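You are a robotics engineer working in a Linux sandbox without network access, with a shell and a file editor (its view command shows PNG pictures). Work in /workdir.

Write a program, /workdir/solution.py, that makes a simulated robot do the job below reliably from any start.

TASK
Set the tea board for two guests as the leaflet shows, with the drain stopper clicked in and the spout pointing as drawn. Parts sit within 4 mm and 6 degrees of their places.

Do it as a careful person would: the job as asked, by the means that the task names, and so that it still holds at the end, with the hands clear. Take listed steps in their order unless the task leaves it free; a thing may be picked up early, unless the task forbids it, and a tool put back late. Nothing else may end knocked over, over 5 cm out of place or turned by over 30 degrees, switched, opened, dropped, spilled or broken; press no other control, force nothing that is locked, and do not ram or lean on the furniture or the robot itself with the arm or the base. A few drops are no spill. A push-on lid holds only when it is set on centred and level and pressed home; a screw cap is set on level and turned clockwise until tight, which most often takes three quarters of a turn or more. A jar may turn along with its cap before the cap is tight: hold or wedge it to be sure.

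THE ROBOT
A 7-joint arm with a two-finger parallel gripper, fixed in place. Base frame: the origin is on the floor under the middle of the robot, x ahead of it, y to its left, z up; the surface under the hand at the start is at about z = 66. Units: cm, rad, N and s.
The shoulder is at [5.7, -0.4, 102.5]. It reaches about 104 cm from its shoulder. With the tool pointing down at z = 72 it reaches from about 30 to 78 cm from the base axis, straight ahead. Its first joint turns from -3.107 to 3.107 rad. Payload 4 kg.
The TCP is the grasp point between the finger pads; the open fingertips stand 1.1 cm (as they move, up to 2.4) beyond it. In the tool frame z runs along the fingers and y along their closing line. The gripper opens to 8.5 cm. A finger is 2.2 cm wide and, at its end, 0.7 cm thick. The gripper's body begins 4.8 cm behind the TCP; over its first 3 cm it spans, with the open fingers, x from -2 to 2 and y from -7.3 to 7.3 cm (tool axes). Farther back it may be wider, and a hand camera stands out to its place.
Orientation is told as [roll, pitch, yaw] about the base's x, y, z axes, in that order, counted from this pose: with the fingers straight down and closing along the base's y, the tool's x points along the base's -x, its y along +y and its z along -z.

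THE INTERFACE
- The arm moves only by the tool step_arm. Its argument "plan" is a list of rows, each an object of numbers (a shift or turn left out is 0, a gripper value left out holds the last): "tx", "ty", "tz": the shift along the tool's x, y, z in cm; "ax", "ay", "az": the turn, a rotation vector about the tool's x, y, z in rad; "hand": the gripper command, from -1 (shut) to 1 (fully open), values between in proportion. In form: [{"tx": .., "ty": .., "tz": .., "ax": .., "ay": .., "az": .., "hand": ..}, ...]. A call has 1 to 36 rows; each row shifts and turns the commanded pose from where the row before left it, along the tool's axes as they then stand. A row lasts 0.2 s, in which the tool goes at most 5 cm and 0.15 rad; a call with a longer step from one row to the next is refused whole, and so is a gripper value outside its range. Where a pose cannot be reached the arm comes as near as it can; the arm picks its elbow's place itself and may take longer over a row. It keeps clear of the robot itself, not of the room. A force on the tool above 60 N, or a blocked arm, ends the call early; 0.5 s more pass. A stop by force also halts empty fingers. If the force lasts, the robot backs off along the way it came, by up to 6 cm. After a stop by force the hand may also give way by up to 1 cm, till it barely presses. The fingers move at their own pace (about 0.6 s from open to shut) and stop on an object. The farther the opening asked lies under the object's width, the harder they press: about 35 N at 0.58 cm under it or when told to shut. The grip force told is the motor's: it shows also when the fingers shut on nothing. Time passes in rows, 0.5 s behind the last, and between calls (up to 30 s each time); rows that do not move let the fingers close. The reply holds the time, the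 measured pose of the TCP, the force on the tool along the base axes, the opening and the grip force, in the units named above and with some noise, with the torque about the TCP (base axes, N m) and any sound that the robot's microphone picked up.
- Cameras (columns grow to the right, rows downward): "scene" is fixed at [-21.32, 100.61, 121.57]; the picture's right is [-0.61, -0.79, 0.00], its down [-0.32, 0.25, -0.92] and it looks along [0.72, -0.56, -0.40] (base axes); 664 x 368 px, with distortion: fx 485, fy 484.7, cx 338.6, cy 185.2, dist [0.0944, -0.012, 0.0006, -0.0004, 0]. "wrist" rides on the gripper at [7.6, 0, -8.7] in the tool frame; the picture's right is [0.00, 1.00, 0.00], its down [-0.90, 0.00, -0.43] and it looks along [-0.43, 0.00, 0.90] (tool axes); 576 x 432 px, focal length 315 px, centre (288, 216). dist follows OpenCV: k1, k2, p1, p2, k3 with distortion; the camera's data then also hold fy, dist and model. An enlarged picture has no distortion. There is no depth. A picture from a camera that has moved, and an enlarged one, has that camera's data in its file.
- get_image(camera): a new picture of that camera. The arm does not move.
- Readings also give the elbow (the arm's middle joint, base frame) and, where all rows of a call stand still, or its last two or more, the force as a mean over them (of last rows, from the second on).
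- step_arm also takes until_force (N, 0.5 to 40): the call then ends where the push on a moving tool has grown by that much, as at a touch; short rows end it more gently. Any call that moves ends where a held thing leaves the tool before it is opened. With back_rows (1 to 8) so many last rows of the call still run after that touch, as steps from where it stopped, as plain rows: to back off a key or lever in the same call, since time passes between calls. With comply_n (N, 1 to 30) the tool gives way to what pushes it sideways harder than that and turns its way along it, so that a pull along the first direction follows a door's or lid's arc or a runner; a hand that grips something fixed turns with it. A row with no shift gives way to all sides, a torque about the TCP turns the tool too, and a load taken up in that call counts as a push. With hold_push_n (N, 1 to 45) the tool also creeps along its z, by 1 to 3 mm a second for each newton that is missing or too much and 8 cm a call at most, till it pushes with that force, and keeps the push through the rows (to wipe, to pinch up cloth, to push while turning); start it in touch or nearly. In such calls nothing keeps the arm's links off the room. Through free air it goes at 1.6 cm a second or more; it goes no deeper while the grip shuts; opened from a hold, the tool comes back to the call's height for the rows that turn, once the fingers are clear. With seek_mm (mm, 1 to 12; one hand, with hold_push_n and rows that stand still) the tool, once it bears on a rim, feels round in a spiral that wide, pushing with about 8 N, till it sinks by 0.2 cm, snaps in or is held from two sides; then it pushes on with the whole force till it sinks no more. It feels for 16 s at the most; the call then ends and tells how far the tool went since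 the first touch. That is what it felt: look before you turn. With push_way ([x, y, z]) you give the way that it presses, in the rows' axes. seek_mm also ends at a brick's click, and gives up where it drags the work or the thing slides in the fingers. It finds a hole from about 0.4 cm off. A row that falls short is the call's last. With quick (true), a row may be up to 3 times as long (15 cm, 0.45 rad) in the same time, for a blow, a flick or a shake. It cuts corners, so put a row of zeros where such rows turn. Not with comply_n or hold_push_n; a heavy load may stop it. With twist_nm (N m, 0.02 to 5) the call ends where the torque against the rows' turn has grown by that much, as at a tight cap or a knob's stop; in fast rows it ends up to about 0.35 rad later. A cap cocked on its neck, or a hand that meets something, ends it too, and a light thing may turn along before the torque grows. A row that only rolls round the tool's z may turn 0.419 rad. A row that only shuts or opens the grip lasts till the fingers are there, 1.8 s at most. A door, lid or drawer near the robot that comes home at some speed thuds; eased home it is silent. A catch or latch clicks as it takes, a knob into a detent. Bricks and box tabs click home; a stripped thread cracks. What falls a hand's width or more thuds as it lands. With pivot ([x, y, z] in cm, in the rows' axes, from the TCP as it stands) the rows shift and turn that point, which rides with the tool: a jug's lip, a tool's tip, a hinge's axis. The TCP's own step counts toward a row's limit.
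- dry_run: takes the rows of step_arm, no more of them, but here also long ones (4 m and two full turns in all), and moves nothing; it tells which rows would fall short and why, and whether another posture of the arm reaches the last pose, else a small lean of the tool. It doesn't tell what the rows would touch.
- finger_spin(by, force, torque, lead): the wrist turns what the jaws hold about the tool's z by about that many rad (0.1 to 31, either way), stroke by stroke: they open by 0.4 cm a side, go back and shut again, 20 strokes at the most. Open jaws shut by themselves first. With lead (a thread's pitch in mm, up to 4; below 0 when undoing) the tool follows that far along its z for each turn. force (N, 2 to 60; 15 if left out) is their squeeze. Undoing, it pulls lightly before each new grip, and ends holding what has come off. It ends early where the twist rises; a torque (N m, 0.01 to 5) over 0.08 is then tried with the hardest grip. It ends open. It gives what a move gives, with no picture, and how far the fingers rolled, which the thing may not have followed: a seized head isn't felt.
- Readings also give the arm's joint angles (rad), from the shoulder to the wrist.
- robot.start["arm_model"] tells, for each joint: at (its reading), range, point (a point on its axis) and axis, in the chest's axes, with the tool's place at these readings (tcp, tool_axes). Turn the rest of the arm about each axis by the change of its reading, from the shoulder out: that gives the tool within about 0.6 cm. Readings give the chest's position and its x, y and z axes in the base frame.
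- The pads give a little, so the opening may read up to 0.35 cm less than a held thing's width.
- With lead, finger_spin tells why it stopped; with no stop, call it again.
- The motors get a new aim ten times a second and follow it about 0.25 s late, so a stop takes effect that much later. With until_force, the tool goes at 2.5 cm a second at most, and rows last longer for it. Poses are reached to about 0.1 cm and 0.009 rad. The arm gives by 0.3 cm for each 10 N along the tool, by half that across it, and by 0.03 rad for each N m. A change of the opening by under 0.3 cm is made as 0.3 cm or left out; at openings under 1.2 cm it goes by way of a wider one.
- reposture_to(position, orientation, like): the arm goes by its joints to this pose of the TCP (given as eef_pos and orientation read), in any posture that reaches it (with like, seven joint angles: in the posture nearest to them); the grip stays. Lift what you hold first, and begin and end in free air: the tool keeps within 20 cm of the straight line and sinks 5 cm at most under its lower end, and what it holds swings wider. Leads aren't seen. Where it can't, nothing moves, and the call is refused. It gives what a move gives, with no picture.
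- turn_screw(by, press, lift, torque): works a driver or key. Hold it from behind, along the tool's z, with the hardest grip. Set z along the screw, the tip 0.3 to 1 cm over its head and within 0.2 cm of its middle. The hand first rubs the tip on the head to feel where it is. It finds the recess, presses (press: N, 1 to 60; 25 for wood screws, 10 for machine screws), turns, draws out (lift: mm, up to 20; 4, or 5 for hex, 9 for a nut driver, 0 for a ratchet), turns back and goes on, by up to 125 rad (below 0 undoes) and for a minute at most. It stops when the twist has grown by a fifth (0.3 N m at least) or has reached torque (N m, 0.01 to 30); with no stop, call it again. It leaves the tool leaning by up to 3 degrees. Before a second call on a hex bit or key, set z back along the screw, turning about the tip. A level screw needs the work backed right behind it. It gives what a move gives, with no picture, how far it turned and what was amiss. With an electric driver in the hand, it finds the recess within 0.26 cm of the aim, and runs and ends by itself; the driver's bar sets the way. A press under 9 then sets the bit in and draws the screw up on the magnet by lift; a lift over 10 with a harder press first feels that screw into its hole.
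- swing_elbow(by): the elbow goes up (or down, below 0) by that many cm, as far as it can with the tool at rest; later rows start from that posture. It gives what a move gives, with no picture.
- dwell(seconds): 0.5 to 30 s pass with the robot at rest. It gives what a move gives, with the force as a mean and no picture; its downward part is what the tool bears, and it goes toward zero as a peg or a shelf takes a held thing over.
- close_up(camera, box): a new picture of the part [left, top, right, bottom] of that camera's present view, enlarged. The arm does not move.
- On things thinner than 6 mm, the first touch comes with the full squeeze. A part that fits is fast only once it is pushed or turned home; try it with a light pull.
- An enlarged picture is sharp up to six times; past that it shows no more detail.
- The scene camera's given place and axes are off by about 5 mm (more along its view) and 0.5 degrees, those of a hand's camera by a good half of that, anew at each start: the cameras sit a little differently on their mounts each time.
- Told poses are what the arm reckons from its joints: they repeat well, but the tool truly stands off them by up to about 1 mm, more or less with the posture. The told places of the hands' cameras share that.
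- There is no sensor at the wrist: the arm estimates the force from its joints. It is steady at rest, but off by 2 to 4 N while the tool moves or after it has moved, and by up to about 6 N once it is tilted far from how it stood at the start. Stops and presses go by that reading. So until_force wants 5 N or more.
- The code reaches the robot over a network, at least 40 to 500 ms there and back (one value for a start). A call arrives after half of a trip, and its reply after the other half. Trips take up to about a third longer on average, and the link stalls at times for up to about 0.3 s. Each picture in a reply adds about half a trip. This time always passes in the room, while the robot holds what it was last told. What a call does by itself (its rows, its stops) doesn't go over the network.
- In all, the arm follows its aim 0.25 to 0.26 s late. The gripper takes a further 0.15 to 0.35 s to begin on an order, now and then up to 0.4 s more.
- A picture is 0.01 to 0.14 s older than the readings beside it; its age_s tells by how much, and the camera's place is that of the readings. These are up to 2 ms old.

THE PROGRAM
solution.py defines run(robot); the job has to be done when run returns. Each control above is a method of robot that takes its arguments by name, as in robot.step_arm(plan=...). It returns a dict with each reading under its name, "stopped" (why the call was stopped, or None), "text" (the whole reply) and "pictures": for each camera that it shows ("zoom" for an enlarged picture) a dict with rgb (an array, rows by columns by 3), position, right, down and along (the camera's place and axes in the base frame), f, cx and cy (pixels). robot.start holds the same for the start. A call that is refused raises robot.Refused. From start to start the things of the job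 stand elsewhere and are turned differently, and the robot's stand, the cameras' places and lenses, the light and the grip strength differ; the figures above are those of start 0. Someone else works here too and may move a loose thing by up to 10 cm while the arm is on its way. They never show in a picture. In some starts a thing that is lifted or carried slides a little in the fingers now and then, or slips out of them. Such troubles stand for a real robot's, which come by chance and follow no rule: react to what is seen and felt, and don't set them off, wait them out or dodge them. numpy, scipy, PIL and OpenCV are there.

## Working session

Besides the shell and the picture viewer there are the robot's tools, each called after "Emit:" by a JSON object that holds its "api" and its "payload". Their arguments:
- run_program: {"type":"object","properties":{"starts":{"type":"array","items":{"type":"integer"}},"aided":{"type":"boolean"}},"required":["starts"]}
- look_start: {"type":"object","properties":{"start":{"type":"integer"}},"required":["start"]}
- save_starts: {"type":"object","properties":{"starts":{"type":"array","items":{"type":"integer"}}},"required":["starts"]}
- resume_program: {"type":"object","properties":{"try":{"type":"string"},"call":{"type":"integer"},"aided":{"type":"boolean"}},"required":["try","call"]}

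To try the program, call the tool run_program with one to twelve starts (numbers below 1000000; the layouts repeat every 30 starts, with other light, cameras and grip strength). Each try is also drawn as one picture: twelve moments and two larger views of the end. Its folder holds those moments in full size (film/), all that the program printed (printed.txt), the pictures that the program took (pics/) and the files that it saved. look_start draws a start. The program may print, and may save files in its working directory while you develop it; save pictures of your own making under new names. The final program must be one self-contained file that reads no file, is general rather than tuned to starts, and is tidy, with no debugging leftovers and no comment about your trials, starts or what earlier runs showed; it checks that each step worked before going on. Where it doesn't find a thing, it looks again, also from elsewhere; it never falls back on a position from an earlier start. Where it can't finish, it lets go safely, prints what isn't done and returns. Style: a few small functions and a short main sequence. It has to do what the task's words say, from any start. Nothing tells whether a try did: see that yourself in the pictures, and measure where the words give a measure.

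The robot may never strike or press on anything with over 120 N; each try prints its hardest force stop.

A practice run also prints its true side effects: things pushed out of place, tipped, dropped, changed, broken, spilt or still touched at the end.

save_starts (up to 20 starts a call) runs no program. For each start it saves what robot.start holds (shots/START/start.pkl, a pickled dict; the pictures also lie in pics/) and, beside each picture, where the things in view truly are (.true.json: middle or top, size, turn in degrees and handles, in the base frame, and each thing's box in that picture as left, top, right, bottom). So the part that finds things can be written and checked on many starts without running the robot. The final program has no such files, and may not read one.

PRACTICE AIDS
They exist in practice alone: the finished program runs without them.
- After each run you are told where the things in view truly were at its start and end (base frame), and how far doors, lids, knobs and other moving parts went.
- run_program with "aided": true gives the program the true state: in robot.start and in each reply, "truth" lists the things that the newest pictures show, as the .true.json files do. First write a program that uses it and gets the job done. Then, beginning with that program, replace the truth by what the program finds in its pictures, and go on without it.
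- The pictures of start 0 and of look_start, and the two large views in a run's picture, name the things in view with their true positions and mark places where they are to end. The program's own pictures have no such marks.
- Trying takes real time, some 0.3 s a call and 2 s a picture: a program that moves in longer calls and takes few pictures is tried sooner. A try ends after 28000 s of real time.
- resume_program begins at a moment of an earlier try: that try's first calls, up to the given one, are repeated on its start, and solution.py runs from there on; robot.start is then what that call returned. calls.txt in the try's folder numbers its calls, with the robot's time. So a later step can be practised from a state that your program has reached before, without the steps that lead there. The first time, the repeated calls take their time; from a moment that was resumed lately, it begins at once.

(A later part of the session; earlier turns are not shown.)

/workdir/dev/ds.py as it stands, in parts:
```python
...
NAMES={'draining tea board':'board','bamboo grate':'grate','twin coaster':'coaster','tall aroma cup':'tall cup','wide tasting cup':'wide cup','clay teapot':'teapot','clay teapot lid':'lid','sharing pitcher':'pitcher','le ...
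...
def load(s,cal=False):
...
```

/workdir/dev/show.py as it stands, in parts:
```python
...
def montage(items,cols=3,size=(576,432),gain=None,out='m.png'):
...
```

```bash
cd /workdir && cat dev/mo.py dev/ds.py dev/show.py dev/t_det.py; cat solution.py
```

```text
import numpy as np
from scipy.spatial.transform import Rotation as Rot
DOWN = np.diag([-1.0, 1.0, -1.0])
CAM_T = np.array([7.6, 0, -8.7])
def rot(rpy): return Rot.from_euler('xyz', rpy).as_matrix() @ DOWN
class Arm:
    def __init__(s, robot):
        s.r = robot; s.last = robot.start
        s.p = np.array(s.last['eef_pos'], float); s.R = rot(s.last['orientation'])
    def sync(s, rep):
        s.last = rep; s.p = np.array(rep['eef_pos'], float); s.R = rot(rep['orientation']); return rep
    def rows(s, p, R, v=4.0, w=0.14, hand=None):
        d = np.array(p, float) - s.p
        rv = Rot.from_matrix(s.R.T @ R).as_rotvec()
        n = max(1, int(np.ceil(max(np.linalg.norm(d) / v, np.linalg.norm(rv) / w))))
        out = []; Rc = s.R
        for i in range(n):
            t = Rc.T @ d / n
            row = dict(tx=t[0], ty=t[1], tz=t[2], ax=rv[0] / n, ay=rv[1] / n, az=rv[2] / n)
            if hand is not None: row['hand'] = hand
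            out.append({k: float(x) for k, x in row.items()})
            Rc = Rc @ Rot.from_rotvec(rv / n).as_matrix()
        return out
    def go(s, p, R=None, v=4.0, w=0.14, hand=None, **kw):
        R = s.R if R is None else R
        rows = s.rows(p, R, v, w, hand)
        for i in range(0, len(rows), 36):
            rep = s.sync(s.r.step_arm(plan=rows[i:i + 36], **kw))
        return rep
def proj(pic, P):
    d = np.asarray(P, float) - pic['position']
    z = d @ pic['along']
    return np.stack([pic['cx'] + pic['f'] * (d @ pic['right']) / z, pic['cy'] + pic['f'] * (d @ pic['down']) / z], -1)
def zoom_at(robot, pic, P, half):
    u, v = proj(pic, P)
    z = (np.asarray(P, float) - pic['position']) @ pic['along']
    h = half * pic['f'] / z
    box = [u - h * 4 / 3, v - h, u + h * 4 / 3, v + h]
    box = [int(max(0, box[0])), int(max(0, box[1])), int(min(576, box[2])), int(min(432, box[3]))]
    return robot.close_up(camera='wrist', box=box)['pictures']['zoom']
def look(a, P, dist, elev, yaw, **kw):
    """camera at dist from P, elev rad above horizontal, looking along yaw"""
    d = np.array([np.cos(elev) * np.cos(yaw), np.cos(elev) * np.sin(yaw), -np.sin(elev)])
    R = rot([0, -(np.pi / 2 - elev - 0.443), yaw])
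    return a.go(np.asarray(P) - d * dist - R @ CAM_T, R, **kw)
def campose(a):
    ax = np.array([[0, 1, 0], [-0.9034, 0, -0.4288], [-0.4288, 0, 0.9034]])
    return dict(position=a.p + a.R @ CAM_T, right=a.R @ ax[0], down=a.R @ ax[1], along=a.R @ ax[2], f=315.4, cx=288., cy=216.)
def hand_rot(az, tilt):
    """camera side towards azimuth az; fingers lean towards az by tilt"""
    return rot([0, tilt, az + np.pi])
def look2(a, P, dist, elev, az, **kw):
    d = np.array([np.cos(elev) * np.cos(az), np.cos(elev) * np.sin(az), -np.sin(elev)])
    R = hand_rot(az, np.pi / 2 - elev + 0.443)
    return a.go(np.asarray(P) - d * dist - R @ CAM_T, R, **kw)
def zoom_scene(robot, P, half):
    pic = robot.start['pictures']['scene']
    u, v = proj(pic, P)
    z = (np.asarray(P, float) - pic['position']) @ pic['along']
    h = half * pic['f'] / z
    return robot.close_up(camera='scene', box=[int(max(0,u - h*1.8)), int(max(0,v - h)), int(u + h*1.8), int(v + h)])['pictures']['zoom']
import pickle,sys,time,numpy as np,cv2,glob
sys.path.insert(0,'dev')
from show import montage
exec(''.join(open(f).read() for f in sorted(glob.glob('src/[a-f]_*.py'))))
NAMES={'draining tea board':'board','bamboo grate':'grate','twin coaster':'coaster','tall aroma cup':'tall cup','wide tasting cup':'wide cup','clay teapot':'teapot','clay teapot lid':'lid','sharing pitcher':'pitcher','leaf sieve':'sieve','clay tortoise':'tortoise','drain stopper':'stopper','leaflet':'leaflet'}
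ORIGIN={'tortoise':(0,0.65,0),'leaflet':(0,-9.65,0),'teapot':(0.08,0,0)}
def true_things(T):
    out=[]
    for t in T:
        if t['name'] not in NAMES: continue
        k=NAMES[t['name']]
        out.append((k,upright(*t['centre'][:2],t['foot_top_z'][0],np.radians(t['yaw']))@frame(ORIGIN.get(k,(0,0,0)))))
    return out
def load(s,cal=False):
    d=pickle.load(open(f'runs/009_start{s}/views.pkl','rb'))
    tr=true_things([t for t in d['truth'] if t['name']!='leaflet']+[d['leaflet']])
    V={k:View(v,frame(v['p'],v['R']),8.53,np.eye(4)) for k,v in d.items() if len(k)==2}
    if cal:
        m,b=calibrate([V[k] for k in ('c0','c1','c2','s5','s7','s4')],tr[0][1])
        print(s,'mount',m[:3,3].round(2),Rotation.from_matrix(m[:3,:3]).as_rotvec().round(4),'board',(b[:3,3]-tr[0][1][:3,3]).round(2),round(wrap(yaw_of(b)-yaw_of(tr[0][1])),4))
        V={k:View(v,frame(v['p'],v['R']),8.53,m) for k,v in d.items() if len(k)==2}
    return V,tr
def overlay(view,items,scale=1,gamma=0.7):
    im=np.clip(255*(view.rgb/np.percentile(view.rgb,99.5))**gamma,0,255).astype('uint8').copy()
    im[view.free==0]=im[view.free==0]//2+np.uint8([0,0,90])
    im=cv2.resize(im,None,fx=scale,fy=scale,interpolation=cv2.INTER_CUBIC)
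    for k,pose in items:
        sc=Scan(view,SHAPES[k].edges,pose,0.1)
        for u,v in (view.pixels(sc.points)+.5)*scale: cv2.circle(im,(int(u),int(v)),1 if scale>1 else 0,(255,0,255),-1)
    return im
import sys,pickle,numpy as np,cv2
from PIL import Image
def montage(items,cols=3,size=(576,432),gain=None,out='m.png'):
    ims=[]
    for k,im in items:
        im=cv2.resize(im,size,interpolation=cv2.INTER_AREA).astype(float)
        g=gain or min(3,215/np.percentile(im,99))
        im=np.clip(im*g,0,255).astype('uint8').copy()
        cv2.putText(im,str(k),(4,16),0,0.5,(255,255,0),1)
        ims.append(im)
    while len(ims)%cols: ims.append(np.zeros_like(ims[0]))
    Image.fromarray(np.vstack([np.hstack(ims[i:i+cols]) for i in range(0,len(ims),cols)])).save(out)
if __name__=='__main__':
    d=pickle.load(open(sys.argv[1],'rb')); print(list(d))
    ks=sys.argv[2:] or list(d)
    montage([(k,d[k]['rgb']) for k in ks])
from ds import *
import collections
from multiprocessing import Pool
def job(s):
    cv2.setNumThreads(1)
    V,tr=load(s,True); R=[]; t0=time.time()
    for name,v in V.items():
        fields={}
        for k,sh in SHAPES.items():
            fs=detect(v,k,66.,fields); mine=[p for kk,p in tr if kk==k]
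            hit=set()
            for f in fs:
                j=int(np.argmin([apart(f.pose,p) for p in mine])); e=apart(f.pose,mine[j]); dy=abs(wrap(yaw_of(f.pose)-yaw_of(mine[j]),sh.period)) if sh.period else 0
                ok=e<0.6 and dy<0.15
                if ok: hit.add(j)
                near=min(tr,key=lambda t:apart(t[1],f.pose))
                R.append((k,'T' if ok else 'F',f.support,f.in_view,e,s,name,near[0],round(apart(near[1],f.pose),1),dy))
            for j,p in enumerate(mine):
                vis=v.shows(apply(p,sh.edges[:,:3])).mean()
                if j not in hit and vis>0.85: R.append((k,'M',0,vis,0,s,name,v.pixels(p[:3,3]).round(),0,0))
    print('time/view',(time.time()-t0)/len(V))
    return R
if __name__=='__main__':
    R=sum(Pool(2).map(job,range(10)),[])
    np.set_printoptions(precision=2,suppress=True,linewidth=200)
    for k in SHAPES:
        T=[r for r in R if r[0]==k and r[1]=='T' and r[3]>0.6]; F=sorted([r for r in R if r[0]==k and r[1]=='F' and r[3]>0.6],key=lambda r:-r[2]); M=[r for r in R if r[0]==k and r[1]=='M']
        print(k,len(T),'sup',np.percentile([r[2] for r in T],[0,5,50]),'err',np.percentile([r[4] for r in T],[50,90,100]),'miss',len(M),[(r[5],r[6],*map(int,r[7])) for r in M[:5]])
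        print('     F',[(round(float(r[2]),2),r[5],r[6],r[7],float(r[8])) for r in F[:5]])
import numpy as np
from scipy.spatial.transform import Rotation as Rot
DOWN = np.diag([-1.0, 1.0, -1.0])
CAM_T = np.array([7.6, 0, -8.7])
def rot(rpy): return Rot.from_euler('xyz', rpy).as_matrix() @ DOWN
class Arm:
    def __init__(s, robot):
        s.r = robot; s.last = robot.start
        s.p = np.array(s.last['eef_pos'], float); s.R = rot(s.last['orientation'])
    def sync(s, rep):
        s.last = rep; s.p = np.array(rep['eef_pos'], float); s.R = rot(rep['orientation']); return rep
    def rows(s, p, R, v=4.0, w=0.14, hand=None):
        d = np.array(p, float) - s.p
        rv = Rot.from_matrix(s.R.T @ R).as_rotvec()
        n = max(1, int(np.ceil(max(np.linalg.norm(d) / v, np.linalg.norm(rv) / w))))
        out = []; Rc = s.R
        for i in range(n):
            t = Rc.T @ d / n
            row = dict(tx=t[0], ty=t[1], tz=t[2], ax=rv[0] / n, ay=rv[1] / n, az=rv[2] / n)
            if hand is not None: row['hand'] = hand
            out.append({k: float(x) for k, x in row.items()})
            Rc = Rc @ Rot.from_rotvec(rv / n).as_matrix()
        return out
    def go(s, p, R=None, v=4.0, w=0.14, hand=None, **kw):
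        R = s.R if R is None else R
        rows = s.rows(p, R, v, w, hand)
        for i in range(0, len(rows), 36):
            rep = s.sync(s.r.step_arm(plan=rows[i:i + 36], **kw))
        return rep
def proj(pic, P):
    d = np.asarray(P, float) - pic['position']
    z = d @ pic['along']
    return np.stack([pic['cx'] + pic['f'] * (d @ pic['right']) / z, pic['cy'] + pic['f'] * (d @ pic['down']) / z], -1)
def zoom_at(robot, pic, P, half):
    u, v = proj(pic, P)
    z = (np.asarray(P, float) - pic['position']) @ pic['along']
    h = half * pic['f'] / z
    box = [u - h * 4 / 3, v - h, u + h * 4 / 3, v + h]
    box = [int(max(0, box[0])), int(max(0, box[1])), int(min(576, box[2])), int(min(432, box[3]))]
    return robot.close_up(camera='wrist', box=box)['pictures']['zoom']
def look(a, P, dist, elev, yaw, **kw):
    """camera at dist from P, elev rad above horizontal, looking along yaw"""
    d = np.array([np.cos(elev) * np.cos(yaw), np.cos(elev) * np.sin(yaw), -np.sin(elev)])
    R = rot([0, -(np.pi / 2 - elev - 0.443), yaw])
    return a.go(np.asarray(P) - d * dist - R @ CAM_T, R, **kw)
def campose(a):
    ax = np.array([[0, 1, 0], [-0.9034, 0, -0.4288], [-0.4288, 0, 0.9034]])
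    return dict(position=a.p + a.R @ CAM_T, right=a.R @ ax[0], down=a.R @ ax[1], along=a.R @ ax[2], f=315.4, cx=288., cy=216.)
def hand_rot(az, tilt):
    """camera side towards azimuth az; fingers lean towards az by tilt"""
    return rot([0, tilt, az + np.pi])
def look2(a, P, dist, elev, az, **kw):
    d = np.array([np.cos(elev) * np.cos(az), np.cos(elev) * np.sin(az), -np.sin(elev)])
    R = hand_rot(az, np.pi / 2 - elev + 0.443)
    return a.go(np.asarray(P) - d * dist - R @ CAM_T, R, **kw)
def zoom_scene(robot, P, half):
    pic = robot.start['pictures']['scene']
    u, v = proj(pic, P)
    z = (np.asarray(P, float) - pic['position']) @ pic['along']
    h = half * pic['f'] / z
    return robot.close_up(camera='scene', box=[int(max(0,u - h*1.8)), int(max(0,v - h)), int(u + h*1.8), int(v + h)])['pictures']['zoom']
import pickle,time
def st(n,rep): print(n,rep['eef_pos'],rep['orientation'],rep['joint angles'],rep['stopped'],rep['clock'],round(time.time()%1000))
def goto(a,cam,az,tilt,first=False,like=None):
    R=hand_rot(az,tilt); p=np.array(cam)-R@CAM_T
    if first:
        o=Rot.from_matrix(R@DOWN).as_euler('xyz')
        rep=a.sync(a.r.reposture_to(position=[float(x) for x in p],orientation=[float(x) for x in o],like=[az,0.4,0,1.6,0,0.8,0]))
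    else: rep=a.go(p,R)
    if np.linalg.norm(a.p-p)>0.5: st('OFF %s'%p,rep)
def run(robot):
    a=Arm(robot); out={}
    def snap(k):
        rep=robot.get_image(camera='wrist'); out[k]=dict(rep['pictures']['wrist'],truth=rep['truth'],p=a.p,R=a.R); return rep['truth']
    T={t['name']:t for t in robot.start['truth']}; out['truth']=robot.start['truth']
    for k,(az,r,z,t) in enumerate([(65,43,108,.3),(30,43,108,.3),(-5,43,108,.3),(-12,73,108,.3),(12,73,108,.3),(36,73,108,.3),(60,73,108,.3),(45,58,124,.6),(10,58,124,.6)]):
        az=np.radians(az); goto(a,[6+r*np.cos(az),r*np.sin(az),z],az,t,k==0)
        for x in snap('s%d'%k): T[x['name']]=x
    b=np.array(T['draining tea board']['centre']); az0=np.arctan2(b[1],b[0]-6)
    if 'leaflet' in T:
        l=T['leaflet']; out['leaflet']=l
        goto(a,[b[0],b[1],106],0.2,0.9)
        P=np.array(l['centre'])+Rot.from_euler('z',l['yaw'],degrees=True).apply([13.6,-7,-8.3])
        try: out['plan']=zoom_at(robot,campose(a),P,5)
        except Exception as e: print(e)
    for k,da in enumerate((-1.7,0,1.7)):
        az=az0+da; u=np.array([np.cos(az),np.sin(az),0])
        goto(a,b-5*np.array([np.cos(az0),np.sin(az0),0])+u*5+[0,0,36],az,0.15)
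        snap('c%d'%k)
    print(out.get('leaflet'))
    pickle.dump(out,open('views.pkl','wb'))
```

View /workdir/start0/pics/000_scene.png

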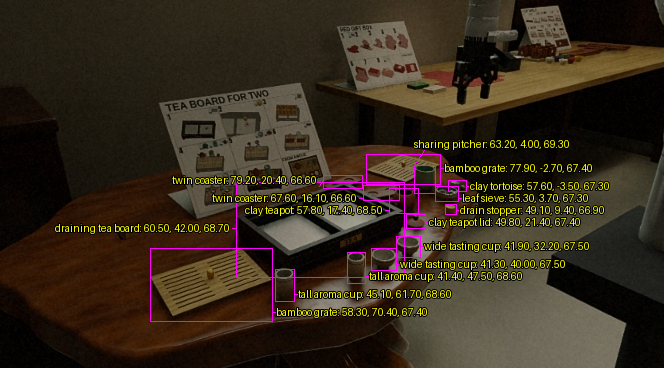

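```bash
cd /workdir && export OMP_NUM_THREADS=1 && python - <<'E'
import sys; sys.path.insert(0,'dev')
from ds import *
d=pickle.load(open('runs/009_start3/views.pkl','rb'))
montage([(k,d[k]['rgb']) for k in ['s0','s1','s2','s3','s4','s5','s6','s7','s8']],cols=3)
for s in range(20):
    import json
    T=json.load(open(glob.glob(f'shots/{s}/**/*scene*.true.json',recursive=True)[0]))
    if s==0: print(type(T), str(T)[:1500])
    T=T if isinstance(T,list) else T.get('things',T)
    print(s,' '.join(f"{NAMES.get(t['name'],t['name'])[:6]}({t['centre'][0]:.0f},{t['centre'][1]:.0f}|{t.get('yaw',0):.0f})" for t in T))
E
```

```text
<class 'dict'> {'time_s': 0.0, 'things': [{'name': 'draining tea board', 'centre': [60.5, 42.0, 68.7], 'size': [32.0, 22.0, 5.5], 'yaw': -90.0, 'tilt': 0, 'foot_top_z': [66.0, 71.5], 'box': [236, 182, 404, 277]}, {'name': 'bamboo grate', 'centre': [58.3, 70.4, 67.4], 'size': [14.5, 19.0, 2.8], 'yaw': 176.0, 'tilt': 0, 'foot_top_z': [66.0, 68.8], 'box': [150, 248, 272, 321]}, {'name': 'twin coaster', 'centre': [67.6, 16.1, 66.6], 'size': [11.0, 5.4, 1.3], 'yaw': -103.0, 'tilt': 0, 'foot_top_z': [66.0, 67.3], 'box': [363, 185, 399, 200]}, {'name': 'tall aroma cup', 'centre': [41.4, 47.5, 68.6], 'size': [3.4, 3.2, 5.2], 'yaw': -140.0, 'tilt': 0, 'foot_top_z': [66.0, 71.2], 'box': [347, 252, 365, 283]}, {'name': 'wide tasting cup', 'centre': [41.3, 40.0, 67.5], 'size': [5.0, 4.8, 3.1], 'yaw': 54.0, 'tilt': 0, 'foot_top_z': [66.0, 69.1], 'box': [371, 248, 396, 270]}, {'name': 'bamboo grate', 'centre': [77.9, -2.7, 67.4], 'size': [14.5, 19.0, 2.8], 'yaw': -169.0, 'tilt': 0, 'foot_top_z': [66.0, 68.8], 'box': [366, 154, 440, 184]}, {'name': 'twin coaster', 'centre': [79.2, 20.4, 66.6], 'size': [11.0, 5.4, 1.3], 'yaw': 100.0, 'tilt': 0, 'foot_top_z': [66.0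, 67.3], 'box': [323, 175, 362, 188]}, {'name': 'tall aroma cup', 'centre': [45.1, 61.7, 68.6], 'size': [3.4, 3.2, 5.2], 'yaw': 37.0, 'tilt': 0, 'foot_top_z': [66.0, 71.2], 'box': [275, 269, 294, 301]}, {'name': 'wide tasting cup', 'centre': [41.9, 32.2, 67.5], 'size': [5.0, 4.8, 3.1], 'yaw': 97.0, 'tilt': 0, 'foot_top_z': [66.0, 69.1], 'box': [39
0 board(60,42|-90) grate(58,70|176) coaste(68,16|-103) tall c(41,48|-140) wide c(41,40|54) grate(78,-3|-169) coaste(79,20|100) tall c(45,62|37) wide c(42,32|97) teapot(58,17|-85) lid(50,21|-82) pitche(63,4|-95) sieve(55,4|-95) tortoi(58,-4|-92) stoppe(49,9|-76)
1 board(56,37|-90) grate(52,70|49) coaste(61,10|-90) tall c(39,51|-78) wide c(39,34|-89) grate(76,-8|-92) coaste(74,18|-94) tall c(38,44|-79) wide c(40,24|-5) teapot(52,12|-90) lid(44,9|-90) pitche(61,0|-93) sieve(49,-2|56) tortoi(58,-10|0) stoppe(40,17|88)
2 board(56,32|-90) grate(54,61|-53) coaste(60,8|-93) tall c(41,21|-55) wide c(40,28|160) grate(75,-15|-94) coaste(74,7|-178) tall c(39,38|78) wide c(39,14|132) teapot(51,8|-82) lid(42,4|-123) pitche(55,-4|-84) sieve(46,-5|-165) tortoi(54,-14|-92) stoppe(62,-0|84)
3 board(56,37|-90) grate(52,69|-100) coaste(61,14|-87) tall c(39,53|-117) wide c(39,35|-3) grate(74,-8|-90) coaste(73,14|-9) tall c(38,43|-53) wide c(40,24|-101) teapot(52,12|-89) lid(68,3|-143) pitche(59,-0|-87) sieve(48,1|22) tortoi(76,2|-81) stoppe(42,16|-149)
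4 board(56,42|-90) grate(63,71|-163) coaste(61,17|-81) tall c(40,62|166) wide c(75,44|165) grate(75,-2|-78) coaste(72,18|-51) tall c(38,42|-55) wide c(38,30|172) teapot(52,17|-85) lid(42,18|-93) pitche(59,6|-90) sieve(51,6|-84) tortoi(58,-2|-51) stoppe(44,8|-35)
5 board(56,27|-90) grate(56,55|-81) coaste(60,2|-90) tall c(42,57|-14) wide c(37,26|149) grate(77,-15|58) coaste(74,3|12) tall c(40,40|-91) wide c(37,18|-89) teapot(50,2|-81) lid(42,4|-10) pitche(59,-8|-91) sieve(45,-8|-2) tortoi(53,-15|-86) stoppe(40,10|102)
6 board(60,42|-90) grate(60,76|119) coaste(64,17|-92) tall c(44,58|-148) wide c(42,39|137) grate(81,1|1) coaste(81,20|163) tall c(44,47|-116) wide c(42,29|-71) teapot(55,18|-87) lid(47,21|-79) pitche(68,-4|-169) sieve(62,5|57) tortoi(59,-4|-37) stoppe(48,6|-62)
7 board(56,42|-90) grate(61,73|105) coaste(62,17|-96) tall c(40,56|161) wide c(40,43|-70) grate(74,-3|-92) coaste(75,24|154) tall c(42,72|62) wide c(38,28|-76) teapot(52,16|-98) lid(71,36|150) pitche(74,13|12) sieve(50,6|-90) tortoi(55,-2|15) stoppe(43,15|154)
8 board(60,37|-90) grate(58,67|152) coaste(88,11|45) tall c(42,48|-102) wide c(45,18|84) grate(83,-6|-91) coaste(75,10|-103) tall c(42,40|-180) wide c(44,33|-57) teapot(63,11|7) lid(53,16|-107) pitche(61,0|-82) sieve(54,0|-90) tortoi(65,-8|-122) stoppe(62,18|-160)
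9 board(60,40|90) grate(59,68|88) coaste(62,14|-89) tall c(38,50|133) wide c(36,32|3) grate(76,-8|1) coaste(69,12|-90) tall c(46,46|-102) wide c(41,24|175) teapot(52,11|-103) lid(40,16|-105) pitche(52,-8|-53) sieve(50,1|-90) tortoi(61,-6|-7) stoppe(75,21|-22)
10 board(50,37|-90) grate(52,69|69) coaste(56,12|-90) tall c(32,50|-174) wide c(34,36|-89) grate(70,-9|-95) coaste(64,8|110) tall c(36,42|-77) wide c(34,24|-89) teapot(47,12|-87) lid(39,10|153) pitche(53,1|-72) sieve(45,0|-91) tortoi(49,-8|45) stoppe(35,18|151)
11 board(56,32|-90) grate(56,63|-110) coaste(62,4|-75) tall c(38,46|55) wide c(40,30|-68) grate(74,-14|-70) coaste(77,7|-125) tall c(39,40|97) wide c(38,20|-99) teapot(51,7|-81) lid(41,12|-86) pitche(72,17|0) sieve(52,-4|-91) tortoi(58,-14|-77) stoppe(44,-3|101) leafle(82,45|-93)
12 board(66,32|-90) grate(62,65|-110) coaste(70,7|-83) tall c(47,47|-51) wide c(49,30|-23) grate(86,-13|-69) coaste(86,12|-129) tall c(48,40|-89) wide c(47,21|-84) teapot(62,8|-90) lid(53,8|-97) pitche(70,-3|-88) sieve(61,-2|-92) tortoi(62,-11|91) stoppe(51,14|-82)
13 board(60,32|-90) grate(58,69|50) coaste(65,7|-86) tall c(46,49|-96) wide c(43,33|-97) grate(80,-15|-96) coaste(74,5|-87) tall c(42,40|-96) wide c(45,25|-106) teapot(57,8|-104) lid(62,-3|-11) pitche(83,2|-63) sieve(43,14|-93) tortoi(63,-12|-44) stoppe(51,-6|124)
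14 board(60,42|-90) grate(52,74|-25) coaste(66,17|-91) tall c(41,54|87) wide c(42,36|-59) grate(81,5|-99) coaste(80,22|133) tall c(44,45|-95) wide c(44,25|-89) teapot(56,17|-97) lid(49,15|-99) pitche(64,5|-103) sieve(56,5|-85) tortoi(62,-3|9) stoppe(43,19|-128)
15 board(50,27|-90) grate(56,65|-173) coaste(56,2|-90) tall c(37,56|173) wide c(34,25|-98) grate(72,-16|91) coaste(67,3|10) tall c(32,36|-64) wide c(32,15|-20) teapot(47,3|-84) lid(39,3|-91) pitche(56,-8|-95) sieve(47,-9|-77) tortoi(54,-17|-100) stoppe(34,6|0)
16 board(56,37|-90) grate(48,66|68) coaste(62,13|-87) tall c(38,46|-175) wide c(39,39|-104) grate(77,-8|-168) coaste(69,12|-90) tall c(37,20|70) wide c(37,28|-88) teapot(52,13|-98) lid(62,-5|-54) pitche(77,13|-172) sieve(48,1|-63) tortoi(50,-8|61) stoppe(44,12|-73)
17 board(66,27|-90) grate(62,61|97) coaste(70,3|-94) tall c(51,48|-93) wide c(50,24|-177) grate(83,-15|-88) coaste(79,2|-90) tall c(51,32|-106) wide c(47,14|-86) teapot(62,3|-85) lid(54,-5|-133) pitche(67,-10|-118) sieve(58,-15|-47) tortoi(87,3|131) stoppe(55,2|-114)
18 board(60,42|-90) grate(55,71|-71) coaste(66,17|-90) tall c(45,56|16) wide c(43,40|-83) grate(80,-4|-100) coaste(78,14|11) tall c(41,50|162) wide c(43,28|-144) teapot(58,17|-89) lid(47,19|-85) pitche(63,3|140) sieve(54,6|-78) tortoi(54,-3|-167) stoppe(79,22|141)
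19 board(57,38|87) grate(51,71|-125) coaste(57,13|-86) tall c(37,52|10) wide c(31,32|-174) grate(73,-8|-86) coaste(70,7|148) tall c(31,40|-119) wide c(38,21|163) teapot(48,12|-93) lid(40,8|-108) pitche(52,0|-86) sieve(45,-1|-88) tortoi(51,-9|101) stoppe(38,14|-21)
```

View /workdir/m.png

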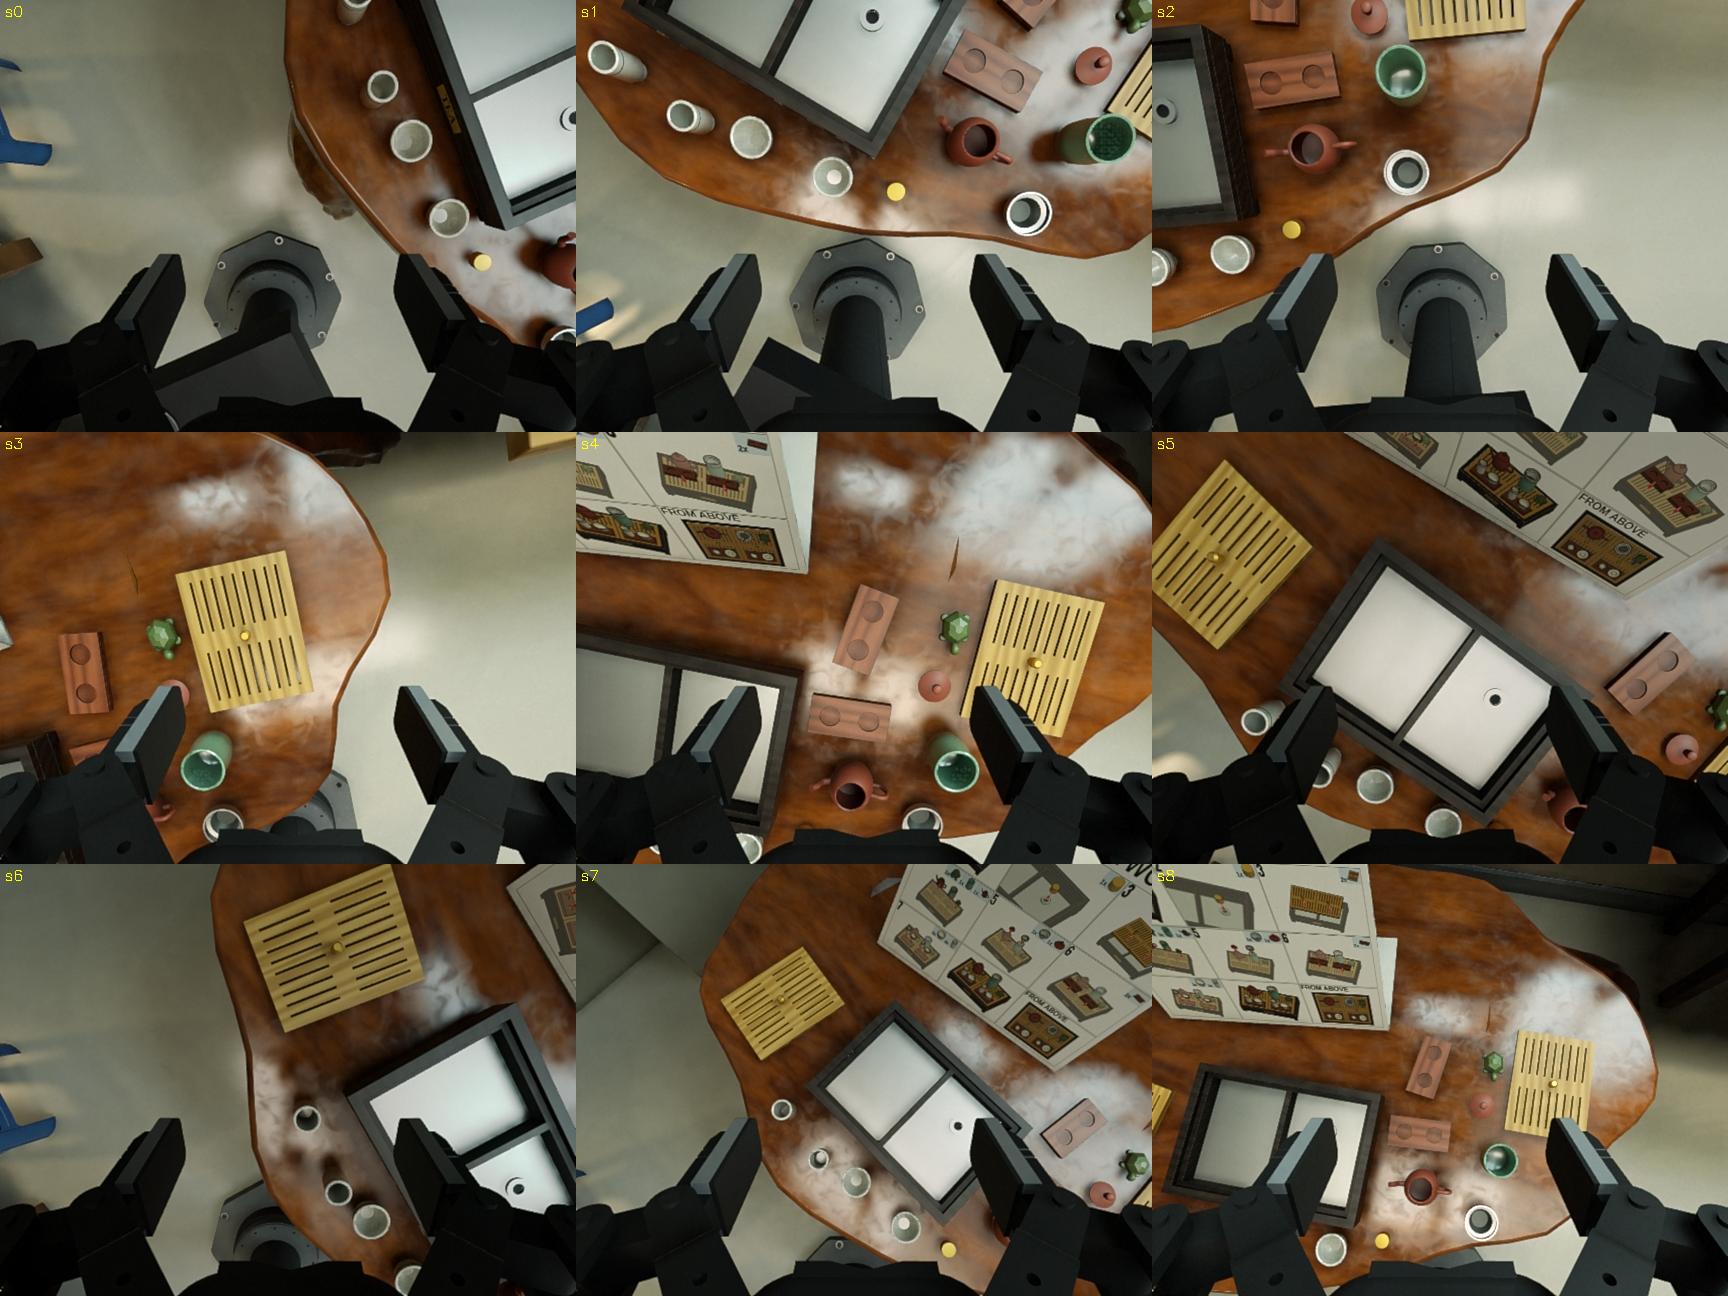

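```bash
cd /workdir && python - <<'E'
import pickle,numpy as np
for s in (0,5,12):
    d=pickle.load(open(f'shots/{s}/start.pkl','rb'))
    print({k:v for k,v in d.items() if k not in('pictures','text','arm_model')})
    if s==0: print(d['arm_model']); print(d['text'])
E
cat runs/009_start3/calls.txt | cut -c1-220 | head -8
```

```text
{'stopped': None, 'clock': 0.0, 'eef_pos': [54.27, -1.73, 93.42], 'orientation': [0.0, 0.002, 0.0], 'force': [0.0, 0.0, 0.0], 'ft_torque': [0.0, 0.0, 0.0], 'gripper_width': 8.53, 'finger_force': 0.1, 'joint angles': [-0.661, 0.817, -1.178, 1.522, 0.768, 1.325, 2.543], 'elbow': [29.29, -19.31, 131.7], 'chest position': [-0.01, 0.01, 102.47], 'chest axes': [[1.0, -0.0002, 0.0], [0.0002, 1.0, 0.0], [0.0, 0.0, 1.0]]}
{'at': [-0.66096, 0.81734, -1.1774, 1.5228, 0.76812, 1.32383, 2.54277], 'range': [[-3.05433, 3.05433], [-2.19911, 2.19911], [-3.05433, 3.05433], [0.03491, 2.53073], [-3.05433, 3.05433], [-2.04204, 2.04204], [-3.05433, 3.05433]], 'point': [[6.0, 0.0, -12.84], [5.67, -0.42, 0.0], [17.39, -10.35, 14.39], [29.33, -19.33, 29.22], [45.86, -7.51, 24.51], [54.33, -1.71, 21.9], [54.29, -1.71, 5.16]], 'axis': [[0.0, 0.0, 1.0], [0.6139, 0.7894, 0.0], [-0.5757, 0.4478, -0.6842], [-0.2635, 0.6905, 0.6736], [-0.8008, -0.5459, 0.2464], [-0.5632, 0.8263, 0.0004], [0.0019, 0.0008, 1.0]], 'slides': [False, False, False, False, False, False, False], 'tcp': [54.26, -1.72, -9.05], 'tool_axes': [[-1.0, 0.0005, 0.0019], [0.0005, 1.0, -0.0008], [-0.0019, -0.0008, -1.0]]}
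clock: 0.0
eef_pos: [54.27, -1.73, 93.42]
orientation: [0.0, 0.002, 0.0]
force: [0.0, 0.0, 0.0]
ft_torque: [0.0, 0.0, 0.0]
gripper_width: 8.53
finger_force: 0.1
joint angles: [-0.661, 0.817, -1.178, 1.522, 0.768, 1.325, 2.543]
elbow: [29.29, -19.31, 131.7]
chest position: [-0.01, 0.01, 102.47]
chest axes: [[1.0, -0.0002, 0.0], [0.0002, 1.0, 0.0], [0.0, 0.0, 1.0]]
{'stopped': None, 'clock': 0.0, 'eef_pos': [33.67, 41.58, 96.44], 'orientation': [0.0, -0.001, 0.0], 'force': [0.0, 0.0, 0.0], 'ft_torque': [0.0, 0.0, 0.0], 'gripper_width': 8.53, 'finger_force': 0.1, 'joint angles': [0.929, 0.52, -0.086, 1.433, 0.047, 1.19, 2.122], 'elbow': [18.9, 16.41, 138.99], 'chest position': [-0.0, -0.01, 102.48], 'chest axes': [[1.0, -0.0002, 0.0], [0.0002, 1.0, 0.0], [0.0, 0.0, 1.0]]}
{'stopped': None, 'clock': 0.0, 'eef_pos': [22.33, 39.08, 98.57], 'orientation': [-0.004, 0.0, 0.002], 'force': [0.0, 0.0, 0.0], 'ft_torque': [0.0, 0.0, 0.0], 'gripper_width': 8.53, 'finger_force': 0.2, 'joint angles': [1.127, 0.333, -0.059, 1.655, 0.023, 1.157, 1.95], 'elbow': [12.4, 12.2, 142.18], 'chest position': [-0.02, 0.0, 102.47], 'chest axes': [[1.0, 0.0, 0.0], [0.0, 1.0, 0.0], [0.0, 0.0, 1.0]]}
1 7.1 s reposture_to
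2 7.3 s get_image
3 9.6 s step_arm
4 9.8 s get_image
5 12.0 s step_arm
6 12.2 s get_image
7 14.6 s step_arm
8 14.8 s get_image
```

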